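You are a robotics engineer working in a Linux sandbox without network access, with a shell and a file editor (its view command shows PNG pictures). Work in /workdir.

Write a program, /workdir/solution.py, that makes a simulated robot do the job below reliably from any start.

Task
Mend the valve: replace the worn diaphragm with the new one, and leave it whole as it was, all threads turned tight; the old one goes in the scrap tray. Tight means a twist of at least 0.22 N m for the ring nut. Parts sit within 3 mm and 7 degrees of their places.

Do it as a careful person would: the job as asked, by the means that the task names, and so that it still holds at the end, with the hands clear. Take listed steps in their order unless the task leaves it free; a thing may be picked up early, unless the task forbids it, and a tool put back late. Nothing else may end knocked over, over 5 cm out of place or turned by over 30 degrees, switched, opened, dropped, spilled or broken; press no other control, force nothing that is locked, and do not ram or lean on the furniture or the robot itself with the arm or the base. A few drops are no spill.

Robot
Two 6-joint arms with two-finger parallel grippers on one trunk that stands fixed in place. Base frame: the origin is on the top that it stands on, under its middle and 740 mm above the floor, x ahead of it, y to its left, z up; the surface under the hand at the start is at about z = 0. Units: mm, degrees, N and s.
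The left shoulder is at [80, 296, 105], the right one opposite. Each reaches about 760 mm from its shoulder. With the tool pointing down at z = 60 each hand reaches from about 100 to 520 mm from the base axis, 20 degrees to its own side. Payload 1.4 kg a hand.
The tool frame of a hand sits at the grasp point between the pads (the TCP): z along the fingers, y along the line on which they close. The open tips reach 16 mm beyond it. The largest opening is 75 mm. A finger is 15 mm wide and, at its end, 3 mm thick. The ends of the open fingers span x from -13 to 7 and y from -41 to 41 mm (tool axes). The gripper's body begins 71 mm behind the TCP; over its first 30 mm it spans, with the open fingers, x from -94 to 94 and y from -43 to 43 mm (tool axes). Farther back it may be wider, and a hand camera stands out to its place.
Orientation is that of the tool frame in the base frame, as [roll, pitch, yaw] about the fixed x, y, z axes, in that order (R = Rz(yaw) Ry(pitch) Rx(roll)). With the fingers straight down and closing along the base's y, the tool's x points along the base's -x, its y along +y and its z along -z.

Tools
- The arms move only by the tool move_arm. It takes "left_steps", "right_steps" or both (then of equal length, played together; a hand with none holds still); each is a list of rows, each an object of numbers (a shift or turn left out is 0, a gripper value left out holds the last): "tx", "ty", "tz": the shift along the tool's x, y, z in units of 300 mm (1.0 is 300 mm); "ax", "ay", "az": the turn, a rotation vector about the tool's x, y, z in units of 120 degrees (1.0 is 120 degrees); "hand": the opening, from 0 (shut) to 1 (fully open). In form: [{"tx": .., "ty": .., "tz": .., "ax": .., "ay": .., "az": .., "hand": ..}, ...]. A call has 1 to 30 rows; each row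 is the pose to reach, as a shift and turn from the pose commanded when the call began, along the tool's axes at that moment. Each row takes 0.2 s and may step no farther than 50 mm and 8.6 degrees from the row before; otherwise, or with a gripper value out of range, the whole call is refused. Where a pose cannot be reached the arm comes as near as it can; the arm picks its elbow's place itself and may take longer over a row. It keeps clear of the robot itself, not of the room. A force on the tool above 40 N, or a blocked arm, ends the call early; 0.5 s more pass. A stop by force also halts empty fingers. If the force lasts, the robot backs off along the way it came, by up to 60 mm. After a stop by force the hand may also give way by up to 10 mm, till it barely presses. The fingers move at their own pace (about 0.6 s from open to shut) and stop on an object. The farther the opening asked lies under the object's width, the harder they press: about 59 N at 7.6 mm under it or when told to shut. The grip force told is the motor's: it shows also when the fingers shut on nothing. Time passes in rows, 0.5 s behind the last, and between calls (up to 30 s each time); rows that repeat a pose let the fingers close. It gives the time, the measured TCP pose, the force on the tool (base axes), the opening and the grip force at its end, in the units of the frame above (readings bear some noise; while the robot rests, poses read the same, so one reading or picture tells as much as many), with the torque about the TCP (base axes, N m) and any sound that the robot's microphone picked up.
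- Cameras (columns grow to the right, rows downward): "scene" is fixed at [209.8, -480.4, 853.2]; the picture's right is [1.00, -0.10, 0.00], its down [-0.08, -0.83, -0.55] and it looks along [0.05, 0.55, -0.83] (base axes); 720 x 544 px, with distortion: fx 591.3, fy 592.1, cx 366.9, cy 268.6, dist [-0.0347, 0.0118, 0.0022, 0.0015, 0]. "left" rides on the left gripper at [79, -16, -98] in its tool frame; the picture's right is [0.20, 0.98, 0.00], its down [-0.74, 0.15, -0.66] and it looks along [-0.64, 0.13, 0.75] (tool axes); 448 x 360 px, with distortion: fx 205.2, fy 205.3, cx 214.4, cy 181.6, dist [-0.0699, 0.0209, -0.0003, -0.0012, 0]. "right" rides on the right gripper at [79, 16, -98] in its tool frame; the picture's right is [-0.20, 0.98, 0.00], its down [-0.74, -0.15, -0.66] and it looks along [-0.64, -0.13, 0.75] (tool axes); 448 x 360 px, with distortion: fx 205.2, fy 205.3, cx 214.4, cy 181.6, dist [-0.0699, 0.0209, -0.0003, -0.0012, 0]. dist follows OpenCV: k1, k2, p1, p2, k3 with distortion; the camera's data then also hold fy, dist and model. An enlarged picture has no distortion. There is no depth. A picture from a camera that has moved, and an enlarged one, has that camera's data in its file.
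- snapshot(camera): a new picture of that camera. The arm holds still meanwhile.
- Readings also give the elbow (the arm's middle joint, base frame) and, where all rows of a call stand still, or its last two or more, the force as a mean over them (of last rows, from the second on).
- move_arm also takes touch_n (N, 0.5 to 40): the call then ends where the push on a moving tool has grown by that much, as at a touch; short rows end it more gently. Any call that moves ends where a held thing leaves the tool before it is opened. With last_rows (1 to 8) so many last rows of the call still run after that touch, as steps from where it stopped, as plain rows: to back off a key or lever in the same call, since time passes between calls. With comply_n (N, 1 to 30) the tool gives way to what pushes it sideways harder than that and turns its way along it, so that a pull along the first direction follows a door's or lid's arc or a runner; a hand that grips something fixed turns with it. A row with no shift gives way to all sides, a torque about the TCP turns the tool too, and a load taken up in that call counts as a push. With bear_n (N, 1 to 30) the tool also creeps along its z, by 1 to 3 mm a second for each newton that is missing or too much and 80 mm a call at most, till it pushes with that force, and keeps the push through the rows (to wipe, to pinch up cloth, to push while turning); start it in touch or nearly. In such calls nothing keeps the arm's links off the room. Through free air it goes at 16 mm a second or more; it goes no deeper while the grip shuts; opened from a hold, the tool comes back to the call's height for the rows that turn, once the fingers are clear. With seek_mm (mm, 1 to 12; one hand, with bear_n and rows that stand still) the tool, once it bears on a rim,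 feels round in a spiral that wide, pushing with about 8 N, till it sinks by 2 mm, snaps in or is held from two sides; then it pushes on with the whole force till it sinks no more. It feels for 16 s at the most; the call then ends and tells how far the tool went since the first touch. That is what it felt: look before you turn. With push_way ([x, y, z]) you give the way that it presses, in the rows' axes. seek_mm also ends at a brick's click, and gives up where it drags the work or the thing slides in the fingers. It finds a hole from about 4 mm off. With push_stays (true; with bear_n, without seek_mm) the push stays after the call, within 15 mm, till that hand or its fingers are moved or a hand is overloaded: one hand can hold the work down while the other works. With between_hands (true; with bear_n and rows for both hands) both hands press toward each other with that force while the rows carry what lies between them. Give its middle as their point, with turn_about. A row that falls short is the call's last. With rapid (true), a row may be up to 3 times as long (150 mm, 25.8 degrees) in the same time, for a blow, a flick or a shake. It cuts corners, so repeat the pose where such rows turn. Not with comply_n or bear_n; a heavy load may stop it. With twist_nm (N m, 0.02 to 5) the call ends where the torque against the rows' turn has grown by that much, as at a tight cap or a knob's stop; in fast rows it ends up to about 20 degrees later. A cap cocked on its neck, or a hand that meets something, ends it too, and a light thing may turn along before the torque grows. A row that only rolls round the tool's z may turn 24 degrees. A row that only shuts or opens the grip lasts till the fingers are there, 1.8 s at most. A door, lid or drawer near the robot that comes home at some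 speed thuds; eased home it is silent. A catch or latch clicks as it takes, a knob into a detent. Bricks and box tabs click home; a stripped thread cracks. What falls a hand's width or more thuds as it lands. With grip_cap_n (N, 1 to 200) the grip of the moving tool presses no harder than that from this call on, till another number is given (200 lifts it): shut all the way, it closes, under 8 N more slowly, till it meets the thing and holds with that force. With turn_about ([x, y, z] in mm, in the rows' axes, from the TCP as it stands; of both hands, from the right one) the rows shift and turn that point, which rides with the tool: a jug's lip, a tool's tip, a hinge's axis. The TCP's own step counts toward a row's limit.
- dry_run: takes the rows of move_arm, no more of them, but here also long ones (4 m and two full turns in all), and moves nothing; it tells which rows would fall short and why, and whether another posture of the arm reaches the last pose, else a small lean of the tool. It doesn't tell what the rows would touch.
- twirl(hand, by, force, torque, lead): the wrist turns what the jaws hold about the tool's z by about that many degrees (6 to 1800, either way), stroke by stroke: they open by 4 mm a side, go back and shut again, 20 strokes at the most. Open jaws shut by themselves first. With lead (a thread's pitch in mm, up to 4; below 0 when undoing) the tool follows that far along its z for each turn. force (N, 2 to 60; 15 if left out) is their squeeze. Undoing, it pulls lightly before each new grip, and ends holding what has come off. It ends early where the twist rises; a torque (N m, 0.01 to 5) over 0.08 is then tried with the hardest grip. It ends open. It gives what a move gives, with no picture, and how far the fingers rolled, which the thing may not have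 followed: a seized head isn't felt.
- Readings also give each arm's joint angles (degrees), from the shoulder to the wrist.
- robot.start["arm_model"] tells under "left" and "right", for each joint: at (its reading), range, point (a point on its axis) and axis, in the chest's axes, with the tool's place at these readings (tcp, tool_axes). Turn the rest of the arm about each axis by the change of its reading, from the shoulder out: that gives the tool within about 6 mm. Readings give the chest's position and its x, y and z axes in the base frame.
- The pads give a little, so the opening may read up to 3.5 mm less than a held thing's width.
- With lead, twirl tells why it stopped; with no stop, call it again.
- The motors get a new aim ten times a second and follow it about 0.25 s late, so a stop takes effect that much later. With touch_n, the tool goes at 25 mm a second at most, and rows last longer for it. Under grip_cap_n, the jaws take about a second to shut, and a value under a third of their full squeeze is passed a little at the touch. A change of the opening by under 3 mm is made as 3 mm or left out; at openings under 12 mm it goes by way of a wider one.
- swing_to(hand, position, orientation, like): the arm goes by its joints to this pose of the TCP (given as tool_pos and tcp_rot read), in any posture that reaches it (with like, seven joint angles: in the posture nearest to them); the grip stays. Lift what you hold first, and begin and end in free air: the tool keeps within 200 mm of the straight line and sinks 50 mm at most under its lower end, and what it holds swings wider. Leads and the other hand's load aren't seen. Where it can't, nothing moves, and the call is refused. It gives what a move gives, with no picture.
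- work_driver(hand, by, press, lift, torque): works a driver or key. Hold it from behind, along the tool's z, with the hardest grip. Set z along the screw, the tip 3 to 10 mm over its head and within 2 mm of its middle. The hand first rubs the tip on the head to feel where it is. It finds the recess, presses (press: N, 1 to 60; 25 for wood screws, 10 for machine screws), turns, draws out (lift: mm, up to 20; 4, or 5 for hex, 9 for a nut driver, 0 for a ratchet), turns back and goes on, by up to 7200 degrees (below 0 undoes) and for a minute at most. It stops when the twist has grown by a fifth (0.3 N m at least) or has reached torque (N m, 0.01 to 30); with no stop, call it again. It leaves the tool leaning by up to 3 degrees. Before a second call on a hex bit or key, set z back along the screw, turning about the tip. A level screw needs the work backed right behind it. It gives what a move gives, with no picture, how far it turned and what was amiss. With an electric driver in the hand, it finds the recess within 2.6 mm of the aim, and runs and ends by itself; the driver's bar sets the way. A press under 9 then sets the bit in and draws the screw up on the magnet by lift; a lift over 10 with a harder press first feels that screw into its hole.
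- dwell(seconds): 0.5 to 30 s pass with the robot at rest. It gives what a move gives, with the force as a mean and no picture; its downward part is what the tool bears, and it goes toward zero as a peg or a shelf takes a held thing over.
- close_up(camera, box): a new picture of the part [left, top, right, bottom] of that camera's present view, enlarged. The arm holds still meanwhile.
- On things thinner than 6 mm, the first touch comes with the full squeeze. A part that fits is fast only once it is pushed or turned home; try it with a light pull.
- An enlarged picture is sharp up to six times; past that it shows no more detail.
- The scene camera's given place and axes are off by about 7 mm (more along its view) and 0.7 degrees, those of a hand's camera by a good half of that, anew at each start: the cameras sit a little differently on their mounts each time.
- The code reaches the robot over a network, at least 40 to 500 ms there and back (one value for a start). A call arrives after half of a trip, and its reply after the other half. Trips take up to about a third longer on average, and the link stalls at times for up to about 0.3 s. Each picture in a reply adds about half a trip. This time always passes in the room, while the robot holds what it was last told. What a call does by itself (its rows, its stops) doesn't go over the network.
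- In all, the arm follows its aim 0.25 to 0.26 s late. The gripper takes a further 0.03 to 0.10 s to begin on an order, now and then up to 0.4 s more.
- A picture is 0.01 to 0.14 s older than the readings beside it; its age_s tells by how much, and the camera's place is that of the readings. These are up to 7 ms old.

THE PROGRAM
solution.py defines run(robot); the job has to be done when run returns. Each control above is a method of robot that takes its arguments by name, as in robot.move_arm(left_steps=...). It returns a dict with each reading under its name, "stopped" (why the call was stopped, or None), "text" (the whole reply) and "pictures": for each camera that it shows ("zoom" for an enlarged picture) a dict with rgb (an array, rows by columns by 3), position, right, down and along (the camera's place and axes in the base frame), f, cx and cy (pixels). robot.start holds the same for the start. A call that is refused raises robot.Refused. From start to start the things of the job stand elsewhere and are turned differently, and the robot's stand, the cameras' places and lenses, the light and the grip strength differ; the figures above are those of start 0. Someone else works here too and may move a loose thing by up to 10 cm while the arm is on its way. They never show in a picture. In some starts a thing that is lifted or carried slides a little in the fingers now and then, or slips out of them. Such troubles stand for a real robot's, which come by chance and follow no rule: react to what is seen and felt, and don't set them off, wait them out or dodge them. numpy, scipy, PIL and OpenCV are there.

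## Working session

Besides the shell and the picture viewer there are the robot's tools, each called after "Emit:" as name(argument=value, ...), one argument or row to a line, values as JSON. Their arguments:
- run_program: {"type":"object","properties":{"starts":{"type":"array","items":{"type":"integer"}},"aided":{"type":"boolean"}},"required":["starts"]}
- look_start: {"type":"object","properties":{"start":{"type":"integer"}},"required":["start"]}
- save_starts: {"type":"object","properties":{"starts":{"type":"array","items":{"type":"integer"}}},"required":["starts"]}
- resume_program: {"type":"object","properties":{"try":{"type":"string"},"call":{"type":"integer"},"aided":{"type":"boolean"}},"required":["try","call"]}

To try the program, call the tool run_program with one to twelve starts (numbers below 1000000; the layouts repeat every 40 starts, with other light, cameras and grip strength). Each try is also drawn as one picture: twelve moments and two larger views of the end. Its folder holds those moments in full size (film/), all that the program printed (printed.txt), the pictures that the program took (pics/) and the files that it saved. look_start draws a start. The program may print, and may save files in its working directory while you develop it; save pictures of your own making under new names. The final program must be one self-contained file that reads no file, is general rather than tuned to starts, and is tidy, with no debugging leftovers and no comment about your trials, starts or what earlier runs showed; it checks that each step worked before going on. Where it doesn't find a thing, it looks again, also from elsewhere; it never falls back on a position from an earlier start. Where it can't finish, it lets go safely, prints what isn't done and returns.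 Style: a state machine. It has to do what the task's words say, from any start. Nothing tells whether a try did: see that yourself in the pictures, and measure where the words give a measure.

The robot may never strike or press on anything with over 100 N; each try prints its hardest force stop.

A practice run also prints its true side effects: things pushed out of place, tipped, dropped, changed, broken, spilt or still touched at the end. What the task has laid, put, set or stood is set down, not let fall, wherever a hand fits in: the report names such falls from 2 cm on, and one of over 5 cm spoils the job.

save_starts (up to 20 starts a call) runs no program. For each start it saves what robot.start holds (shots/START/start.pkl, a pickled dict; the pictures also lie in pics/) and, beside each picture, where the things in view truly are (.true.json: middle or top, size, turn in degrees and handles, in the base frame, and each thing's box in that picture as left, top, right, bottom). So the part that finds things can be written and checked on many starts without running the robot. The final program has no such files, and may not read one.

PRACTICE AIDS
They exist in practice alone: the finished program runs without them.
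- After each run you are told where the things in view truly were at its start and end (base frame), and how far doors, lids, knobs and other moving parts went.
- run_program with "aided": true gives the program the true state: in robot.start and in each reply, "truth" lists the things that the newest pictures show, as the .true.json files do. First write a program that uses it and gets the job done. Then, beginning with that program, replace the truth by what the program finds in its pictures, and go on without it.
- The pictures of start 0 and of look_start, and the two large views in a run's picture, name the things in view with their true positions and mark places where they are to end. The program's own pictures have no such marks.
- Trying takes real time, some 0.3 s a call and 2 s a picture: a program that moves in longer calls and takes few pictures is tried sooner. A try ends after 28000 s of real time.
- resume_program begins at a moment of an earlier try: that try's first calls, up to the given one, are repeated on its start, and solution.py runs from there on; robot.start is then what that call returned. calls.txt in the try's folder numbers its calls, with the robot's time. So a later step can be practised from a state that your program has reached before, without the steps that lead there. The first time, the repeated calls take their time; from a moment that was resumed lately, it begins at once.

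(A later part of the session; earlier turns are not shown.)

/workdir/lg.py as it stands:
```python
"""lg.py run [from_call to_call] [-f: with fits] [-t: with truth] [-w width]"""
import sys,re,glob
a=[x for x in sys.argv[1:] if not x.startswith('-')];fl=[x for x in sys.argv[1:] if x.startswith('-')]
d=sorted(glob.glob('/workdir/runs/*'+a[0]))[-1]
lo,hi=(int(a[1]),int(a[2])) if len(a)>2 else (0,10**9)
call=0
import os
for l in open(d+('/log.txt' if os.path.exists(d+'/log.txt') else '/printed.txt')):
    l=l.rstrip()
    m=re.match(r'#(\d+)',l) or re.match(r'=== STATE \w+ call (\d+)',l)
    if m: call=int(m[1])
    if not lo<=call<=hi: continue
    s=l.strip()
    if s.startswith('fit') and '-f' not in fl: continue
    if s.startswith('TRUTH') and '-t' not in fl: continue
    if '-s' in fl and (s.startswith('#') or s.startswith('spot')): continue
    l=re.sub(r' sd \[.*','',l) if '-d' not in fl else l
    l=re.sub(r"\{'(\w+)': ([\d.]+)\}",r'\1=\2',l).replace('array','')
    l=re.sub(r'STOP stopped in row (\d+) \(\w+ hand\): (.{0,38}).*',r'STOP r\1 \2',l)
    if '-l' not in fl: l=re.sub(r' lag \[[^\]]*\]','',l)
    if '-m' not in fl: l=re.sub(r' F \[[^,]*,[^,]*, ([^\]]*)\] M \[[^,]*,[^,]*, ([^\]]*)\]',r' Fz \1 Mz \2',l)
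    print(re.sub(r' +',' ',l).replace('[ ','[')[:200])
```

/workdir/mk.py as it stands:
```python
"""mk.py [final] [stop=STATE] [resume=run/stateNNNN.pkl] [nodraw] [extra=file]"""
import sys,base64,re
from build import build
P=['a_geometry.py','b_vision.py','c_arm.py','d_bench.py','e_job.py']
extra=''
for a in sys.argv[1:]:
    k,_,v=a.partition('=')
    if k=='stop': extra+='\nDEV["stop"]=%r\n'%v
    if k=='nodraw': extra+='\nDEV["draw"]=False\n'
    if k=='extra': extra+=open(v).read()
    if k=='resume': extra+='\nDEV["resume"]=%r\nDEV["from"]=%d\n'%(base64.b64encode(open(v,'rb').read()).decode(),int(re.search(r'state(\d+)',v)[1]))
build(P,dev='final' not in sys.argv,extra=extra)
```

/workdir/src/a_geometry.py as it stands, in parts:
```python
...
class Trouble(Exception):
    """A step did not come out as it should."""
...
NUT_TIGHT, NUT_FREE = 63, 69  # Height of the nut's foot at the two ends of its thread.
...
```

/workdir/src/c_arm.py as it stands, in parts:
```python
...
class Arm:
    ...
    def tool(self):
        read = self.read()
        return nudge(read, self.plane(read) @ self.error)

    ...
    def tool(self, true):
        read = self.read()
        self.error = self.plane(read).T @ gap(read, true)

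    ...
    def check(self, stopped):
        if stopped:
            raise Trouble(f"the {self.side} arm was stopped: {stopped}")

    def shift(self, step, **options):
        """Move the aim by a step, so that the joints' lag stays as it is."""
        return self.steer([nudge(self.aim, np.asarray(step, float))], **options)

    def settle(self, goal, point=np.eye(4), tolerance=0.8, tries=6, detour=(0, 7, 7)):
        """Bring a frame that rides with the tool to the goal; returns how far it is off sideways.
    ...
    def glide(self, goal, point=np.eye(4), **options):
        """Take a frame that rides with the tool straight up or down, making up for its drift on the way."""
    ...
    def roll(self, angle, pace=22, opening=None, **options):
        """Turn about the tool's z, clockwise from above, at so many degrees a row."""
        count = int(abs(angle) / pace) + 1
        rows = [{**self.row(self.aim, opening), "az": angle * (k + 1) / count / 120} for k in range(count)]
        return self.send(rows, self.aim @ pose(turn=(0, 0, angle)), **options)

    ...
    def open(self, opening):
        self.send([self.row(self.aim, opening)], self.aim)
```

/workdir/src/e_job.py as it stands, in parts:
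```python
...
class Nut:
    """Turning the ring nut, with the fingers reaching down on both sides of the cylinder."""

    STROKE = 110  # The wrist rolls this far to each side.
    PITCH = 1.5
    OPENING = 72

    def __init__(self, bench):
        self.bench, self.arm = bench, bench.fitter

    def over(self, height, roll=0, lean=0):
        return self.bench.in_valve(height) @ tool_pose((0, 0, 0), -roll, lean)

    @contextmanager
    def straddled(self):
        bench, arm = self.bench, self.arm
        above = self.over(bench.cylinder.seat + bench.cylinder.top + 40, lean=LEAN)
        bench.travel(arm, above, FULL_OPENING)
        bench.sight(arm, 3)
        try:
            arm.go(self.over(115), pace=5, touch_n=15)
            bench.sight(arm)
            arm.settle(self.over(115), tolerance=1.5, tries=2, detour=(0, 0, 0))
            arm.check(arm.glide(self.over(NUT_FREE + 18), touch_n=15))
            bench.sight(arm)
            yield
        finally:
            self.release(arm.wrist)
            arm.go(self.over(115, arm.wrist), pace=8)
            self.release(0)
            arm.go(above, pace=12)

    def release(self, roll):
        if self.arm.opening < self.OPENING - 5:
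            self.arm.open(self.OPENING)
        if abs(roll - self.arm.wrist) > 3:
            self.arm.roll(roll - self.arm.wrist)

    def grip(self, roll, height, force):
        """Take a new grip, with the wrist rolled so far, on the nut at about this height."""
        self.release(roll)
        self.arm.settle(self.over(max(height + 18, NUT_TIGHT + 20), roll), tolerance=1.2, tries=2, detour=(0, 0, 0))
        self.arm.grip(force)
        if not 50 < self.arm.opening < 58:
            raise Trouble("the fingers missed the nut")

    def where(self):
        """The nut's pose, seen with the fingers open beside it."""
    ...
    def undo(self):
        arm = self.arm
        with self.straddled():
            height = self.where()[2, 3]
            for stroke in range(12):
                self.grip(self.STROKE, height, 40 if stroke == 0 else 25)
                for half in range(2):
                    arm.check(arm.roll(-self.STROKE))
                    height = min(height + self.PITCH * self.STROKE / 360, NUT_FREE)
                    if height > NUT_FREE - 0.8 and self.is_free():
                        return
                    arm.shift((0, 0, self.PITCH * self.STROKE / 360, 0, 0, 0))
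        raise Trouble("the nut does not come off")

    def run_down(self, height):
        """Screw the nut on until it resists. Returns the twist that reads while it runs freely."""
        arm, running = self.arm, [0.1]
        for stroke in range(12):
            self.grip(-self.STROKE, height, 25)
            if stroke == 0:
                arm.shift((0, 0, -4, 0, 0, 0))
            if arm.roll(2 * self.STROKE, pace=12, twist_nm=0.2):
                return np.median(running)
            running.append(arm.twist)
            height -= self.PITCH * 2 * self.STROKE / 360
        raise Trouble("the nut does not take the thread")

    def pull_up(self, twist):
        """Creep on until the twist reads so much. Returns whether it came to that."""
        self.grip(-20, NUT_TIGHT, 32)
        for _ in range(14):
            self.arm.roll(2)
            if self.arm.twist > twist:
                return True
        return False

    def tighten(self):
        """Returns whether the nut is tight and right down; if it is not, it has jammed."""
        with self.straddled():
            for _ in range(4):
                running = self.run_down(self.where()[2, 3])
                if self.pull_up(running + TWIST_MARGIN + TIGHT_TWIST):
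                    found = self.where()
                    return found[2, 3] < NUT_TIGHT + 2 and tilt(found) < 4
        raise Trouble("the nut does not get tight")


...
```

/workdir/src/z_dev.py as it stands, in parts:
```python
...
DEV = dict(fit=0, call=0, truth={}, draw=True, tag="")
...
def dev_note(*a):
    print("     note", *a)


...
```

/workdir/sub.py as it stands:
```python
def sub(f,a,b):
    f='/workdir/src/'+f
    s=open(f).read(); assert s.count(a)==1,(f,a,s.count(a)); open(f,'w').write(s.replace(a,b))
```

```bash
cd /workdir; python3 lg.py 025_start127 36 62 -m -t | head -50; python3 lg.py 025_start135 34 42 -m -t | head -50; grep -h "grip<grip<undo" runs/02[35]_*/log.txt | sed 's/.*at //; s/lag.*F/F/' | awk '{print}' | grep "g 3\|g 4" | head -40
```

```text
#38 [79] l roll<release<grip n6 : at [316.6 202.2 84.4] F [4.9, -2.3, 2.6] M [-0.02, 0.11, 0.08] w 75.0 g 0.0
 TRUTH air cylinder ([309.0, 200.0, 107.0], 0) -91.0
#39 [80] l settle<grip<undo n1 : at [314.8 201.2 84.6] F [3.6, -1.2, 2.9] M [-0.02, 0.12, 0.01] w 75.0 g 0.0
#40 [82] l settle<grip<undo n1 : at [315.5 200.7 84.3] F [5.2, -1.3, 4.7] M [-0.05, 0.21, 0.06] w 75.0 g 0.1
#41 [84] l grip<grip<undo n1 grip_cap_n=40: at [315. 201.2 84.4] F [1.4, 0.4, 2.8] M [-0.07, 0.02, 0.06] w 53.6 g 35.2
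 TRUTH ring nut ([310.0, 200.0, 73.0], 0) 13.0
#42 [86] l roll<undo<<lambda> n6 : at [311.9 202.4 81.4] F [-0.9, -0.5, 0.5] M [0.04, 0.02, -0.15] w 53.2 g 31.9
#43 [87] l shift<undo<<lambda> n1 : at [311.6 202.4 81.4] F [-2.6, 0.0, 0.2] M [0.07, -0.2, -0.11] w 53.2 g 31.9
 TRUTH ring nut ([310.0, 200.0, 73.0], 0) 123.0
#44 [89] l roll<undo<<lambda> n6 : at [312.3 202.2 80. ] F [6.3, -1.2, 2.8] M [0.26, 0.26, -0.11] w 53.2 g 31.7
#45 [90] l shift<undo<<lambda> n1 : at [312.2 202.3 80.1] F [6.4, -2.8, 1.3] M [0.26, 0.69, -0.1] w 53.0 g 31.6
#46 [92] l open<release<grip n1 : at [312.3 202. 79.8] F [-0.3, -0.4, -0.3] M [-0.01, -0.01, 0.01] w 72.0 g 0.1
#47 [95] l roll<release<grip n11 : at [310.2 203.2 84.1] F [4.2, -2.6, 2.8] M [-0.18, 0.0, 0.07] w 72.0 g 0.0
#48 [96] l settle<grip<undo n1 : at [310.4 203.3 83.9] F [-0.4, -0.4, 2.2] M [-0.09, 0.03, 0.04] w 72.0 g 0.1
#49 [98] l settle<grip<undo n1 : at [310.6 203.3 83.8] F [-4.0, 3.0, 2.3] M [-0.1, -0.06, -0.01] w 72.0 g 0.1
 TRUTH air cylinder ([309.0, 201.0, 107.0], 1) -91.0
#50 [100] l grip<grip<undo n1 grip_cap_n=25: at [315.2 201.4 84.4] F [-0.3, 0.1, 2.5] M [0.14, 0.35, 0.09] w 53.6 g 22.2
 TRUTH air cylinder ([309.0, 200.0, 107.0], 0) -90.0
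 TRUTH ring nut ([310.0, 200.0, 74.0], 0) -128.0
#51 [102] l roll<undo<<lambda> n6 : at [311.7 202.3 81.2] F [-1.8, 0.7, 2.5] M [-0.09, 0.1, -0.13] w 53.6 g 21.6
#52 [103] l shift<undo<<lambda> n1 : at [311.7 202.5 81.2] F [-2.7, 1.1, 0.5] M [-0.02, -0.12, -0.08] w 53.6 g 21.2
 TRUTH ring nut ([310.0, 200.0, 74.0], 0) -16.0
#53 [106] l roll<undo<<lambda> n6 : at [312.6 201.7 79.8] F [5.2, -2.4, 3.6] M [0.1, 0.19, -0.13] w 53.4 g 20.9
#54 [107] l shift<undo<<lambda> n1 : at [312.5 201.7 79.7] F [3.6, -1.3, 2.0] M [0.14, -0.1, -0.06] w 53.4 g 20.8
#55 [108] l open<release<grip n1 : at [312.2 200.9 79.4] F [-1.5, 0.9, -1.9] M [-0.05, -0.04, -0.07] w 72.4 g 0.0
 TRUTH air cylinder ([308.0, 199.0, 108.0], 3) -98.0
#56 [111] l roll<release<grip n10 : at [318.8 200.5 82.5] F [3.4, -1.0, 2.9] M [-0.02, 0.12, 0.08] w 72.4 g 1.0
 TRUTH air cylinder ([308.0, 200.0, 108.0], 3) -98.0
#57 [112] l settle<grip<undo n1 : at [317.6 200.2 82.6] F [5.3, -1.8, 1.3] M [0.05, 0.27, 0.07] w 72.6 g 1.3
#58 [113] l settle<grip<undo n1 : at [315.6 199.7 82.7] F [2.0, 0.4, -3.8] M [0.04, 0.17, 0.1] w 72.8 g 2.1
 TRUTH air cylinder ([308.0, 201.0, 108.0], 3) -98.0
#59 [119] l grip<grip<undo n1 grip_cap_n=25: at [317.9 198.2 82.9] F [6.6, -0.9, -1.8] M [0.64, 1.62, 0.2] w 64.8 g 21.3
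#60 [121] l open<release<straddled n1 : at [313.8 199.8 82.7] F [2.9, -1.1, -2.2] M [0.15, 0.13, 0.03] w 72.0 g 1.5
 TRUTH air cylinder ([310.0, 200.0, 107.0], 0) -98.0
 TRUTH ring nut ([310.0, 200.0, 74.0], 0) -17.0
#61 [123] l go<straddled<__exit__ n5 : at [300.8 206.8 109.2] F [0.4, -0.1, -1.5] M [-0.01, -0.05, -0.02] w 71.8 g 0.0
#62 [125] l roll<release<straddled n6 : at [297.2 206.2 113.5] F [0.9, -0.1, -0.6] M [-0.01, 0.05, -0.06] w 71.8 g 0.1
#35 [63] r go<straddled<__enter__ n14 touch_n=15: at [261.6 -196.3 119.3] F [0.4, 0.9, 1.3] M [-0.06, 0.01, -0.03] w 74.9 g 0.0
#37 [65] r settle<straddled<__enter__ n1 : at [258.8 -196.4 114.3] F [2.5, -0.2, 2.3] M [-0.01, 0.08, 0.01] w 74.9 g 0.0
#38 [66] r shift<glide<straddled n4 touch_n=15: at [260.4 -195.6 101.9] F [0.3, -0.3, 0.4] M [-0.03, 0.03, 0.02] w 74.9 g 0.0
#39 [68] r shift<glide<straddled n4 touch_n=15: at [259.5 -195.7 86.8] F [1.3, 0.4, 1.3] M [-0.02, 0.06, 0.02] w 74.9 g 0.2
 note nut [259.15 -195.75 63.24] 0.25052059419971007
[312.  108.5  82.3] F [3.7, -2.1, 0.3] M [0.15, 0.16, 0.1] w 52.8 g 34.7  
[314.3 108.8  85.2] F [2.0, -1.3, -0.2] M [-0.1, 0.01, -0.01] w 52.9 g 35.1  
[ 314.4 -145.6   84.5] F [0.7, -0.2, -0.3] M [0.01, 0.06, 0.12] w 53.3 g 32.2  
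[ 311.6 -149.    83.8] F [-5.0, -0.6, -2.7] M [0.55, -2.16, -0.07] w 60.7 g 31.4  
[ 311.7 -148.7   82.4] F [-4.5, -0.6, -1.7] M [0.57, -2.3, -0.13] w 61.0 g 34.3  
[ 263.2 -202.8   84. ] F [-0.2, 0.3, 0.4] M [-0.02, -0.15, -0.02] w 53.2 g 38.3  
[ 311.2 -147.    84.8] F [2.5, 1.5, -0.1] M [-0.03, 0.04, 0.03] w 53.0 g 36.3  
[ 164.7 -156.6   83. ] F [0.1, 2.2, 0.6] M [-0.15, 0.03, 0.05] w 52.9 g 33.5  
[315.  201.2  84.4] F [1.4, 0.4, 2.8] M [-0.07, 0.02, 0.06] w 53.6 g 35.2  
[313.5 199.7  84.2] F [1.5, 0.0, 0.4] M [-0.06, 0.09, -0.08] w 53.6 g 34.7  
[210.4 -97.2  82.4] F [-0.6, 1.2, -0.3] M [0.01, -0.07, 0.05] w 52.8 g 39.5  
[309.1  89.7  84.4] F [2.2, -2.1, 1.3] M [0.02, 0.03, 0.0] w 52.8 g 40.1  
[ 310.8 -202.    82.8] F [-5.9, -1.0, -3.0] M [0.45, -2.56, -0.1] w 64.1 g 39.3  
[ 311.1 -202.8   83.2] F [-4.5, -1.9, -1.5] M [0.36, -2.06, -0.09] w 63.4 g 30.9  
[ 310.6 -200.6   83.3] F [-5.3, -1.3, -3.1] M [0.48, -2.2, -0.06] w 63.0 g 32.5  
[307.8  86.5  84.9] F [1.3, 0.9, 0.2] M [-0.17, 0.07, 0.08] w 53.2 g 38.9  
[ 257.  -196.9   82.7] F [-7.6, -0.4, -3.0] M [0.38, -2.63, -0.22] w 63.7 g 37.0  
[ 257.  -198.3   82.7] F [-4.5, -0.7, -1.8] M [0.44, -2.3, -0.14] w 64.4 g 34.6  
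[ 257.3 -197.    82.5] F [-6.6, 0.2, -1.9] M [0.22, -2.45, -0.19] w 64.1 g 32.7  
```

```bash
cd /workdir; python3 scan.py 025 | cut -c1-330; n=$(grep -B3 "Trouble" runs/025_start131/log.txt | grep -o "^#[0-9]*" | head -1 | tr -d '#'); python3 lg.py 025_start131 $((n-6)) $((n+12)) -t | head -50; grep "left the tool" runs/025_start131/log.txt | head -1 | cut -c1-900
```

```text
025_start120 | Done: hands clear | 
025_start121 | Done: hands clear | 
025_start122 | Not done: ring nut undone; air cylinder  | #64 the fingers missed the nut; #81 the fingers missed the nut; #98 the fingers missed the nut
025_start123 | Done: hands clear | 
025_start125 | Done: hands clear | 
025_start126 | Done: hands clear | #136 stands [-0.07  3.26  6.29  0.14 -0.
025_start127 | Done: hands clear | #63 the fingers missed the nut
025_start129 | Done: hands clear | 
025_start131 | Done: hands clear | #195 the left arm was stopped: stopped in row 8 (left hand): the h; #209 hold 0.74 [-0.27, -0.07, -3.05, -0.1, -0.28]
025_start133 | Not done: ring nut undone; air cylinder  | #43 the fingers missed the nut; #61 the fingers missed the nut; #78 the fingers missed the nut
025_start134 | Done: hands clear | 
025_start135 | Not done: ring nut undone; air cylinder  | #49 the fingers missed the nut; #67 the fingers missed the nut; #85 the fingers missed the nut
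#189 [297] l go<pick<fetch n13 touch_n=15: at [284. 410.5 35.9] Fz 1.4 Mz 0.07 w 50.2 g 0.1
#191 [299] l shift<pick<fetch n4 touch_n=15: at [280.1 409.5 17.2] Fz 1.1 Mz 0.04 w 50.2 g 0.2
 TRUTH valve piston ([281.0, 415.0, 15.0], 0) -24.0
 TRUTH return spring ([280.0, 416.0, 36.0], 0) -22.0
#192 [301] l grip<pick<fetch n1 grip_cap_n=25: at [279.9 410. 17. ] Fz 2.2 Mz 0.03 w 27.4 g 24.6
 TRUTH valve piston ([275.0, 412.0, 37.0], 2) -24.0
 TRUTH return spring ([275.0, 413.0, 58.0], 2) -22.0
#193 [303] l shift<pick<fetch n4 : at [274.9 406.8 39.4] Fz -3.6 Mz 0.02 w 27.4 g 24.9
 TRUTH valve piston ([276.0, 412.0, 38.0], 2) -24.0
 TRUTH return spring ([276.0, 413.0, 59.0], 2) -22.0
 note hold [0.25 0.88] [0.27 0.21 0.11 0.41 0.49 0. ]
 TRUTH valve piston ([294.0, 286.0, 15.0], 0) -34.0
 TRUTH return spring ([294.0, 285.0, 36.0], 0) -35.0
#195 [305] l go<cross<travel n16 : at [291.5 266.5 75.9] Fz -2.0 Mz 0.02 w 13.2 g 0.1 STOP r8 the held thing left the tool; the comm
Trouble: the left arm was stopped: stopped in row 8 (left hand): the held thing left the tool; the commanded pose is now the measured one
#197 [307] l open<recover n1 : at [291.4 266.5 75.8] Fz -0.1 Mz -0.01 w 66.3 g 0.1
#198 [309] l shift<recover n7 : at [291.2 266.4 142.4] Fz -3.5 Mz 0.0 w 66.3 g 0.0
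=== STATE FIT_PISTON call 198 real 435 error [('left', ([-0.3, -6.2, -1.2, -0.1, -0. , -0. ])), ('right', ([0. , 0. , -0. , -2.5, 0.7, 0. ]))]
#199 [311] l go<cross<travel n4 : at [292. 267.9 105.5] Fz 0.7 Mz -0.05 w 49.5 g 0.1
#200 [312] l go<cross<travel n1 : at [292.1 267.9 93.7] Fz 1.9 Mz -0.03 w 49.5 g 0.0
#202 [316] l go<pick<fetch n13 touch_n=15: at [291.9 282.1 33.2] Fz 2.3 Mz 0.07 w 49.5 g 0.0
#204 [318] l shift<pick<fetch n4 touch_n=15: at [290.6 281.6 17.6] Fz 1.5 Mz 0.01 w 49.5 g 0.0
 TRUTH valve piston ([294.0, 287.0, 15.0], 0) -34.0
 TRUTH return spring ([294.0, 286.0, 36.0], 0) -35.0
#205 [320] l grip<pick<fetch n1 grip_cap_n=25: at [289.8 281.1 16.5] Fz 3.1 Mz -0.11 w 27.7 g 25.3
 TRUTH valve piston ([287.0, 288.0, 38.0], 2) -34.0
 TRUTH return spring ([288.0, 287.0, 59.0], 2) -35.0
#206 [322] l shift<pick<fetch n4 : at [283.6 282.3 39.6] Fz -3.0 Mz 0.02 w 27.4 g 24.7
 note hold [0.67 0.85] [0.18 0.19 0. 0.41 0.4 -0. ]
 TRUTH valve piston ([310.0, 102.0, 120.0], 0) -63.0
 TRUTH return spring ([309.0, 102.0, 141.0], 0) -64.0
#195 [305] l go<cross<travel n16 : at [291.5 266.5  75.9] lag [  15.6 -173.3   47.8   -0.4   -1.3  -31.4] F [-0.7, 0.6, -2.0] M [-0.02, -0.02, 0.02] w 13.2 g 0.1 STOP stopped in row 8 (left hand): the held thing left the tool; the commanded pose is now the measured one 
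```

```bash
cd /workdir; cat > /tmp/e.py <<'E'
from sub import sub
f='e_job.py'
sub(f,'''    OPENING = 72

    def __init__(self, bench):
        self.bench, self.arm = bench, bench.fitter
''','''    OPENING = 72

    def __init__(self, bench):
        self.bench, self.arm = bench, bench.fitter
        self.level = NUT_TIGHT + 24.5  # Of the TCP: the tips reach the nut, and the jaws' slides clear the cylinder.
''')
sub(f,'''arm.check(arm.glide(self.over(NUT_FREE + 18), touch_n=15))''','''arm.check(arm.glide(self.over(self.level + 2), touch_n=15))''')
sub(f,'''        if self.arm.opening < self.OPENING - 5:
            self.arm.open(self.OPENING)
        if abs(roll - self.arm.wrist) > 3:
            self.arm.roll(roll - self.arm.wrist)

    def grip(self, roll, height, force):
        """Take a new grip, with the wrist rolled so far, on the nut at about this height."""
        self.release(roll)
        self.arm.settle(self.over(max(height + 18, NUT_TIGHT + 20), roll), tolerance=1.2, tries=2, detour=(0, 0, 0))
        self.arm.grip(force)
        if not 50 < self.arm.opening < 58:
            raise Trouble("the fingers missed the nut")
''','''        """Let go of the nut and roll the wrist to this angle."""
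        arm = self.arm
        if arm.opening < self.OPENING - 5:
            arm.open(self.OPENING)
        if abs(roll - arm.wrist) > 3:
            if arm.tool[2, 3] < self.level - 2:
                arm.shift((0, 0, self.level - arm.tool[2, 3], 0, 0, 0))
            arm.roll(roll - arm.wrist)

    def grip(self, roll, force):
        """Take a new grip with the wrist rolled so far: higher if the jaws are blocked, lower if they pass over."""
        arm = self.arm
        for _ in range(3):
            self.release(roll)
            arm.settle(self.over(self.level, roll), tolerance=1.1, tries=3, detour=(0, 0, 0))
            arm.grip(force)
            if 50 < arm.opening < 57:
                return
            self.level += 3 if arm.opening > 50 else -3
            dev_note("level", self.level)  #DEV
        raise Trouble("the fingers missed the nut")
''')
sub(f,'self.grip(self.STROKE, height, 40 if','self.grip(self.STROKE, 40 if')
sub(f,'''    def run_down(self, height):''','''    def run_down(self):''')
sub(f,'self.grip(-self.STROKE, height, 25)','self.grip(-self.STROKE, 25)')
sub(f,'''            running.append(arm.twist)
            height -= self.PITCH * 2 * self.STROKE / 360
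''','''            running.append(arm.twist)
''')
sub(f,'self.grip(-20, NUT_TIGHT, 32)','self.grip(-20, 32)')
sub(f,'self.run_down(self.where()[2, 3])','self.run_down()')
E
python3 /tmp/e.py && python3 mk.py nodraw; cat sub.py build.py; df -h /workdir | tail -1; du -sh runs
```

```text
def sub(f,a,b):
    f='/workdir/src/'+f
    s=open(f).read(); assert s.count(a)==1,(f,a,s.count(a)); open(f,'w').write(s.replace(a,b))
import sys,glob,re
def build(parts,dev=True,out='/workdir/solution.py',extra=''):
    s=''.join(open('/workdir/src/'+p).read() for p in parts)
    if dev: s+=open('/workdir/src/z_dev.py').read()+extra
    else: s=''.join(l for l in s.splitlines(True) if '#DEV' not in l)
    open(out,'w').write(s);compile(s,out,'exec')
/dev/vda        252G  3.6G   78G   5% /
2.1G	runs
```

Emit:
run_program(
  starts=[122,127,133,135,140,143,144,148,152,156,157,158],
  aided=true,
)

```text
start 122: the program ran to its end; ended at 553 s after 302 calls; force stops 0; side effects: none; picture: runs/026_start122/film.png
truly, at the start (base frame, mm): new diaphragm middle [424.0, -264.0, 13.0], turned 122.0 degrees; air cylinder middle [310.0, -150.0, 107.0], turned -90.0 degrees; ring nut middle [310.0, -150.0, 72.0], turned -90.0 degrees; scrap tray top [370.0, -480.0, 4.0], turned -90.0 degrees; scrap tray middle [370.0, -480.0, 16.0], turned -90.0 degrees; leaflet middle [617.0, -185.0, 133.0], turned -86.0 degrees
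truly, at the end (base frame, mm): air cylinder middle [311.0, -150.0, 107.0], turned -81.0 degrees; ring nut middle [310.0, -150.0, 72.0], turned -63.0 degrees; worn diaphragm middle [371.0, -485.0, 17.0], turned -153.0 degrees; scrap tray top [370.0, -480.0, 4.0], turned -90.0 degrees; scrap tray middle [370.0, -480.0, 16.0], turned -90.0 degrees

start 127: the program ran to its end; ended at 603 s after 332 calls; force stops 0; side effects: none; picture: runs/026_start127/film.png
truly, at the start (base frame, mm): new diaphragm middle [97.0, 130.0, 13.0], turned 10.0 degrees; air cylinder middle [310.0, 200.0, 107.0], turned -90.0 degrees; ring nut middle [310.0, 200.0, 72.0], turned -90.0 degrees; scrap tray top [370.0, -130.0, 4.0], turned -90.0 degrees; scrap tray middle [370.0, -130.0, 16.0], turned -90.0 degrees; leaflet middle [610.0, 89.0, 133.0], turned -95.0 degrees
truly, at the end (base frame, mm): air cylinder middle [311.0, 200.0, 107.0], turned -84.0 degrees; ring nut middle [310.0, 200.0, 72.0], turned -88.0 degrees; worn diaphragm middle [372.0, -133.0, 17.0], turned -124.0 degrees; scrap tray top [370.0, -130.0, 4.0], turned -90.0 degrees; scrap tray middle [370.0, -130.0, 16.0], turned -90.0 degrees

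start 133: the program ran to its end; ended at 435 s after 300 calls; force stops 0; side effects: none; picture: runs/026_start133/film.png
truly, at the start (base frame, mm): new diaphragm middle [190.0, -147.0, 13.0], turned 153.0 degrees; air cylinder middle [310.0, -200.0, 107.0], turned -90.0 degrees; ring nut middle [310.0, -200.0, 72.0], turned -90.0 degrees; scrap tray top [255.0, -334.0, 4.0], turned 151.0 degrees; leaflet middle [543.0, -218.0, 133.0], turned -70.0 degrees; scrap tray middle [255.0, -334.0, 16.0], turned 151.0 degrees
truly, at the end (base frame, mm): air cylinder middle [310.0, -201.0, 107.0], turned -80.0 degrees; ring nut middle [310.0, -200.0, 72.0], turned -69.0 degrees; worn diaphragm middle [254.0, -335.0, 17.0], turned -160.0 degrees; scrap tray top [255.0, -334.0, 4.0], turned 151.0 degrees; scrap tray middle [255.0, -334.0, 16.0], turned 151.0 degrees; leaflet middle [543.0, -218.0, 133.0], turned -70.0 degrees

start 135: the program ran to its end; ended at 492 s after 311 calls; force stops 0; side effects: none; picture: runs/026_start135/film.png
truly, at the start (base frame, mm): new diaphragm middle [214.0, -334.0, 13.0], turned 165.0 degrees; air cylinder middle [260.0, -200.0, 107.0], turned -90.0 degrees; ring nut middle [260.0, -200.0, 72.0], turned -90.0 degrees; scrap tray top [347.0, -311.0, 4.0], turned 116.0 degrees; scrap tray middle [347.0, -311.0, 16.0], turned 116.0 degrees; leaflet middle [537.0, -104.0, 133.0], turned -90.0 degrees
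truly, at the end (base frame, mm): air cylinder middle [261.0, -200.0, 107.0], turned -89.0 degrees; ring nut middle [260.0, -200.0, 72.0], turned -62.0 degrees; worn diaphragm middle [350.0, -313.0, 17.0], turned -122.0 degrees; scrap tray top [347.0, -311.0, 4.0], turned 116.0 degrees; scrap tray middle [347.0, -311.0, 16.0], turned 116.0 degrees

start 140: the program ran to its end; ended at 433 s after 304 calls; force stops 0; side effects: none; picture: runs/026_start140/film.png
truly, at the start (base frame, mm): new diaphragm middle [336.0, 57.0, 13.0], turned 48.0 degrees; air cylinder middle [310.0, 200.0, 107.0], turned -90.0 degrees; ring nut middle [310.0, 200.0, 72.0], turned -90.0 degrees; scrap tray top [370.0, -130.0, 4.0], turned -90.0 degrees; scrap tray middle [370.0, -130.0, 16.0], turned -90.0 degrees; leaflet middle [598.0, 80.0, 133.0], turned -92.0 degrees
truly, at the end (base frame, mm): air cylinder middle [310.0, 199.0, 107.0], turned -91.0 degrees; ring nut middle [310.0, 200.0, 72.0], turned -65.0 degrees; worn diaphragm middle [370.0, -135.0, 17.0], turned -123.0 degrees; scrap tray top [370.0, -130.0, 4.0], turned -90.0 degrees; scrap tray middle [370.0, -130.0, 16.0], turned -90.0 degrees

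start 143: the program ran to its end; ended at 518 s after 310 calls; force stops 0; side effects: none; picture: runs/026_start143/film.png
truly, at the start (base frame, mm): new diaphragm middle [395.0, -407.0, 13.0], turned -4.0 degrees; air cylinder middle [310.0, -200.0, 107.0], turned -90.0 degrees; ring nut middle [310.0, -200.0, 72.0], turned -90.0 degrees; scrap tray top [263.0, -414.0, 4.0], turned 120.0 degrees; leaflet middle [601.0, -254.0, 133.0], turned -90.0 degrees; scrap tray middle [263.0, -414.0, 16.0], turned 120.0 degrees
truly, at the end (base frame, mm): air cylinder middle [311.0, -200.0, 107.0], turned -89.0 degrees; ring nut middle [310.0, -200.0, 72.0], turned -61.0 degrees; worn diaphragm middle [264.0, -415.0, 17.0], turned -141.0 degrees; scrap tray top [263.0, -414.0, 4.0], turned 120.0 degrees; scrap tray middle [263.0, -414.0, 16.0], turned 120.0 degrees

start 144: the program ran to its end; ended at 568 s after 294 calls; force stops 0; side effects: none; picture: runs/026_start144/film.png
truly, at the start (base frame, mm): new diaphragm middle [142.0, 46.0, 13.0], turned 56.0 degrees; air cylinder middle [310.0, 200.0, 107.0], turned -90.0 degrees; ring nut middle [310.0, 200.0, 72.0], turned -90.0 degrees; leaflet middle [590.0, 214.0, 133.0], turned -109.0 degrees; scrap tray middle [256.0, -90.0, 16.0], turned -106.0 degrees
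truly, at the end (base frame, mm): air cylinder middle [310.0, 200.0, 107.0], turned -87.0 degrees; ring nut middle [310.0, 200.0, 72.0], turned -61.0 degrees; worn diaphragm middle [255.0, -92.0, 17.0], turned -132.0 degrees; scrap tray middle [256.0, -90.0, 16.0], turned -106.0 degrees

start 148: the program ran to its end; ended at 503 s after 368 calls; force stops 0; side effects: none; picture: runs/026_start148/film.png
truly, at the start (base frame, mm): new diaphragm middle [346.0, -276.0, 13.0], turned -119.0 degrees; air cylinder middle [260.0, -100.0, 107.0], turned -90.0 degrees; ring nut middle [260.0, -100.0, 72.0], turned -90.0 degrees; scrap tray top [320.0, -430.0, 4.0], turned -90.0 degrees; leaflet middle [536.0, -168.0, 133.0], turned -91.0 degrees; scrap tray middle [320.0, -430.0, 16.0], turned -90.0 degrees
truly, at the end (base frame, mm): air cylinder middle [260.0, -101.0, 107.0], turned -87.0 degrees; ring nut middle [260.0, -100.0, 72.0], turned -59.0 degrees; worn diaphragm middle [320.0, -433.0, 17.0], turned -162.0 degrees; scrap tray top [320.0, -430.0, 4.0], turned -90.0 degrees; scrap tray middle [320.0, -430.0, 16.0], turned -90.0 degrees
#217 Trouble: the new diaphragm does not go home

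start 152: the program ran to its end; ended at 503 s after 303 calls; force stops 0; side effects: none; picture: runs/026_start152/film.png
truly, at the start (base frame, mm): new diaphragm middle [378.0, -450.0, 13.0], turned -57.0 degrees; air cylinder middle [310.0, -150.0, 107.0], turned -90.0 degrees; ring nut middle [310.0, -150.0, 72.0], turned -90.0 degrees; scrap tray top [362.0, -316.0, 4.0], turned -14.0 degrees; scrap tray middle [362.0, -316.0, 16.0], turned -14.0 degrees; leaflet middle [620.0, -281.0, 133.0], turned -92.0 degrees
truly, at the end (base frame, mm): air cylinder middle [311.0, -150.0, 107.0], turned -91.0 degrees; ring nut middle [310.0, -150.0, 72.0], turned -64.0 degrees; worn diaphragm middle [361.0, -317.0, 17.0], turned -123.0 degrees; scrap tray top [362.0, -316.0, 4.0], turned -14.0 degrees; scrap tray middle [362.0, -316.0, 16.0], turned -14.0 degrees

start 156: the program ran to its end; ended at 552 s after 318 calls; force stops 0; side effects: none; picture: runs/026_start156/film.png
truly, at the start (base frame, mm): new diaphragm middle [207.0, 91.0, 13.0], turned 122.0 degrees; air cylinder middle [310.0, 100.0, 107.0], turned -90.0 degrees; ring nut middle [310.0, 100.0, 72.0], turned -90.0 degrees; scrap tray top [370.0, -230.0, 4.0], turned -90.0 degrees; scrap tray middle [370.0, -230.0, 16.0], turned -90.0 degrees; leaflet middle [490.0, 128.0, 133.0], turned -86.0 degrees
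truly, at the end (base frame, mm): air cylinder middle [310.0, 99.0, 107.0], turned -91.0 degrees; ring nut middle [310.0, 100.0, 72.0], turned -60.0 degrees; worn diaphragm middle [372.0, -231.0, 17.0], turned -170.0 degrees; scrap tray top [370.0, -230.0, 4.0], turned -90.0 degrees; scrap tray middle [370.0, -230.0, 16.0], turned -90.0 degrees

start 157: the program ran to its end; ended at 557 s after 313 calls; force stops 0; side effects: none; picture: runs/026_start157/film.png
truly, at the start (base frame, mm): new diaphragm middle [213.0, -82.0, 13.0], turned -139.0 degrees; air cylinder middle [310.0, 100.0, 107.0], turned -90.0 degrees; ring nut middle [310.0, 100.0, 72.0], turned -90.0 degrees; scrap tray top [335.0, -132.0, 4.0], turned 27.0 degrees; scrap tray middle [335.0, -132.0, 16.0], turned 27.0 degrees; leaflet middle [618.0, -14.0, 133.0], turned -104.0 degrees
truly, at the end (base frame, mm): air cylinder middle [310.0, 100.0, 107.0], turned -106.0 degrees; ring nut middle [310.0, 100.0, 72.0], turned 83.0 degrees; scrap tray middle [335.0, -132.0, 16.0], turned 27.0 degrees

start 158: the program ran to its end; ended at 509 s after 330 calls; force stops 0; side effects: none; picture: runs/026_start158/film.png
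truly, at the start (base frame, mm): new diaphragm middle [370.0, -80.0, 13.0], turned -55.0 degrees; air cylinder middle [310.0, -150.0, 107.0], turned -90.0 degrees; ring nut middle [310.0, -150.0, 72.0], turned -90.0 degrees; scrap tray top [304.0, -346.0, 4.0], turned 98.0 degrees; scrap tray middle [304.0, -346.0, 16.0], turned 98.0 degrees; leaflet middle [570.0, -126.0, 133.0], turned -79.0 degrees
truly, at the end (base frame, mm): air cylinder middle [310.0, -150.0, 107.0], turned -90.0 degrees; ring nut middle [310.0, -150.0, 72.0], turned -2.0 degrees; worn diaphragm middle [306.0, -345.0, 17.0], turned -132.0 degrees; scrap tray top [304.0, -346.0, 4.0], turned 98.0 degrees; scrap tray middle [304.0, -346.0, 16.0], turned 98.0 degrees
#197 Trouble: the new diaphragm does not go home
```

```bash
cd /workdir; python3 scan.py 026 | cut -c1-330; python3 lg.py 026_start158 178 215 -t -l | cut -c1-190
```

```text
026_start122 | Done: hands clear | 
026_start127 | Done: hands clear | 
026_start133 | Done: hands clear | 
026_start135 | Done: hands clear | 
026_start140 | Done: hands clear | 
026_start143 | Done: hands clear | 
026_start144 | Done: hands clear | 
026_start148 | Done: hands clear | #175 new diaphragm moved [-34.  80.   0.]; #217 the new diaphragm does not go home; #221 hold 0.95 [-2.28, 0.04, 0.45, 0.17, 7.15]
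026_start152 | Done: hands clear | 
026_start156 | Done: hands clear | 
026_start157 | Done: hands clear | 
026_start158 | Done: hands clear | #144 stands [ 1.36  0.89  4.4   0.45 -0.; #197 the new diaphragm does not go home; #201 hold 0.98 [-2.61, 0.04, 0.05, 0.14, 8.29]
#180 [275] r settle<fit<<lambda> n3 : at [306.4 -144.2 102.5] lag [1. -0.9 -3.8 0.6 0. 0.2] Fz 1.7 Mz -0.09 w 12.9 g 23.8
 TRUTH new diaphragm ([310.0, -150.0, 88.0], 1) -37.0
#181 [276] r settle<fit<<lambda> n3 : at [307. -143.3 100.4] lag [0.3 -1.5 -2.9 0.2 0.2 0.2] Fz 1.3 Mz -0.01 w 12.9 g 23.4
 TRUTH new diaphragm ([310.0, -150.0, 87.0], 1) -37.0
#182 [278] r settle<fit<<lambda> n3 : at [307.7 -143.3 99.7] lag [-1.1 -1.7 -2.1 0.1 0.3 0.3] Fz 1.7 Mz -0.02 w 12.9 g 24.3
 TRUTH new diaphragm ([310.0, -151.0, 87.0], 1) -37.0
#183 [279] r settle<fit<<lambda> n3 : at [307.5 -143.9 99.9] lag [-1.9 -1.8 -1.9 0.2 0.2 0.3] Fz 1.1 Mz -0.05 w 12.9 g 23.3
 TRUTH new diaphragm ([307.0, -151.0, 87.0], 1) -37.0
#184 [280] r settle<fit<<lambda> n4 : at [304.5 -143.9 100. ] lag [0.2 -1.6 -1.6 0.1 -0. 0.2] Fz 1.9 Mz -0.08 w 12.9 g 23.5
 TRUTH new diaphragm ([308.0, -151.0, 88.0], 1) -37.0
#185 [282] r settle<fit<<lambda> n3 : at [305.5 -144.2 100.2] lag [0.4 -1.2 -1.6 0. 0.1 0.2] Fz 1.6 Mz -0.08 w 12.9 g 23.5
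 note hold [0.96 0.96] [-0. 0. 0. -0. 0. -0.]
 TRUTH new diaphragm ([307.0, -152.0, 83.0], 1) -37.0
#188 [284] r shift<glide<fit n4 touch_n=12: at [304.8 -145.3 95.5] lag [1.6 0. -8.8 0. -0. 0.3] Fz 7.8 Mz 0.02 w 12.9 g 23.7
#189 [287] r bear<fit<<lambda> n10 {'bear_n': 4, 'push_way': [0.2966504628183095, -0.008930150529138212, 0.9549443728936309]}: at [304.9 -145.3 95.5] lag [0.4 0. -2.9 -0.1 0.1 0.3] Fz 7.7 Mz
 note seated miss [1.4 1.32 -7.63 -0.23 -0.04 0.2 ]
 TRUTH new diaphragm ([310.0, -150.0, 76.0], 6) -38.0
#191 [289] r shift<glide<fit n2 touch_n=12: at [308.6 -142.9 88.9] lag [-2.5 -1.5 -3.6 -0.6 1. 0.3] Fz 6.6 Mz -0.04 w 12.9 g 23.1
 TRUTH new diaphragm ([311.0, -149.0, 76.0], 6) -38.0
#192 [292] r bear<fit<<lambda> n10 {'bear_n': 4, 'push_way': [0.31617867475968353, -0.009923858571947537, 0.9486477547848067]}: at [309. -142.7 89. ] lag [-2. -1.2 -2.4 -0.7 1.1 0.2] Fz 7.8 
 note seated miss [-3.66 -1.98 -0.76 -1.03 1.17 0.22]
 TRUTH new diaphragm ([311.0, -149.0, 76.0], 5) -38.0
#194 [293] r shift<glide<fit n1 touch_n=12: at [309.1 -142.2 88.8] lag [-4.3 -2.5 -2.8 -0.8 1.3 0.2] Fz 6.8 Mz -0.02 w 12.9 g 23.6
#195 [296] r bear<fit<<lambda> n10 {'bear_n': 4, 'push_way': [0.3318970707955438, -0.010403806804147424, 0.9432582335719737]}: at [309.1 -142.2 88.8] lag [-2.2 -1.3 -1.5 -0.5 0.8 0.1] Fz 6.9
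 note seated miss [-3.89 -2.07 -0.64 -1.38 1.7 0.22]
 TRUTH new diaphragm ([309.0, -151.0, 81.0], 6) -38.0
#197 [298] r shift<glide<fit n5 : at [306.9 -143.3 94. ] lag [-2.7 -1.9 12.6 -0.2 0.2 0.1] Fz -1.3 Mz 0.02 w 12.9 g 23.0
Trouble: the new diaphragm does not go home
=== STATE FIT_DIAPHRAGM call 198 real 430 error [('right', ([1. , 3. , -2.3, 0.5, 2.9, 0.3])), ('left', ([0. , -0. , -1.2, 0.4, 1.2, 0. ]))]
 TRUTH new diaphragm ([303.0, -154.0, 95.0], 8) -38.0
#199 [299] r go<cross<travel n1 : at [302.1 -146.7 108.1] lag [4.8 3.4 5.9 0.8 -1.4 -0. ] Fz -3.8 Mz -0.02 w 12.9 g 24.1
 TRUTH new diaphragm ([306.0, -153.0, 104.0], 8) -38.0
#200 [301] r go<cross<travel n2 : at [304.2 -145.2 116.3] lag [1.9 1.4 -2.5 0.1 0. 0.1] Fz -1.5 Mz 0.04 w 12.9 g 23.2
 TRUTH new diaphragm ([308.0, -153.0, 103.0], 7) -38.0
#201 [302] r go<cross<travel n1 : at [306. -144.3 115.2] lag [0.1 0.5 -6.9 -0. 0.2 0.1] Fz 1.0 Mz -0.01 w 12.9 g 23.2
 note hold [0.53 0.46 0.98] [-2.61 0.04 0.05 0.14 8.29 -0. ]
 TRUTH new diaphragm ([307.0, -148.0, 84.0], 0) -37.0
#204 [304] r settle<fit<<lambda> n4 : at [304.5 -142.6 97.5] lag [0.7 -1.6 -0.9 0.2 -0.2 -0. ] Fz 2.9 Mz -0.05 w 12.9 g 23.6
 TRUTH new diaphragm ([309.0, -151.0, 85.0], 0) -37.0
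#205 [306] r settle<fit<<lambda> n4 : at [306.4 -145.6 98. ] lag [-0.3 -0.3 0.8 0.2 -0.2 -0.1] Fz 1.8 Mz -0.04 w 12.9 g 23.5
 TRUTH new diaphragm ([307.0, -150.0, 86.0], 0) -37.0
#206 [307] r settle<fit<<lambda> n4 : at [304.1 -144.5 99.4] lag [1.2 -0.6 0.5 0.2 -0.4 -0.1] Fz 1.3 Mz -0.05 w 12.9 g 23.7
#207 [309] r settle<fit<<lambda> n3 : at [304.6 -144.2 99.9] lag [1.3 -0.4 0.2 0.3 -0.3 -0. ] Fz 2.5 Mz 0.0 w 12.9 g 22.9
 note hold [0.96 0.96] [0. 0. 0. -0. -0. 0.]
 TRUTH new diaphragm ([308.0, -150.0, 86.0], 0) -37.0
#210 [311] r settle<fit<<lambda> n3 : at [304.4 -143.5 98.7] lag [1.8 -1.6 0. 0.1 -0.2 -0.2] Fz 1.0 Mz -0.07 w 12.9 g 23.5
 TRUTH new diaphragm ([309.0, -151.0, 86.0], 0) -37.0
#211 [312] r settle<fit<<lambda> n3 : at [305.5 -145.2 98.3] lag [1.5 -0.9 0.4 0.2 -0.2 -0.1] Fz 1.7 Mz -0.03 w 12.9 g 23.3
 note hold [0.97 0.98] [-0.04 -0. -0. 0.04 -0.07 -0. ]
 TRUTH new diaphragm ([310.0, -151.0, 78.0], 1) -37.0
#214 [315] r shift<glide<fit n3 touch_n=12: at [306.3 -144.4 90.1] lag [0.6 -1.1 -2. -0.2 0.2 -0.2] Fz 1.4 Mz 0.0 w 12.9 g 23.7
 TRUTH new diaphragm ([311.0, -151.0, 75.0], 1) -37.0
#215 [317] r bear<fit<<lambda> n10 {'bear_n': 4, 'push_way': [0.4325889204320079, -0.00886083424198007, 0.9015477311468353]}: at [306.8 -144.3 87.1] lag [0.1 -1.2 1. -0.4 0.5 -0.1] Fz 6.8 Mz
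 note seated miss [-2.14 -0.53 0.29 -0.43 0.11 -0.14]
 TRUTH new diaphragm ([311.0, -150.0, 75.0], 0) -37.0
```

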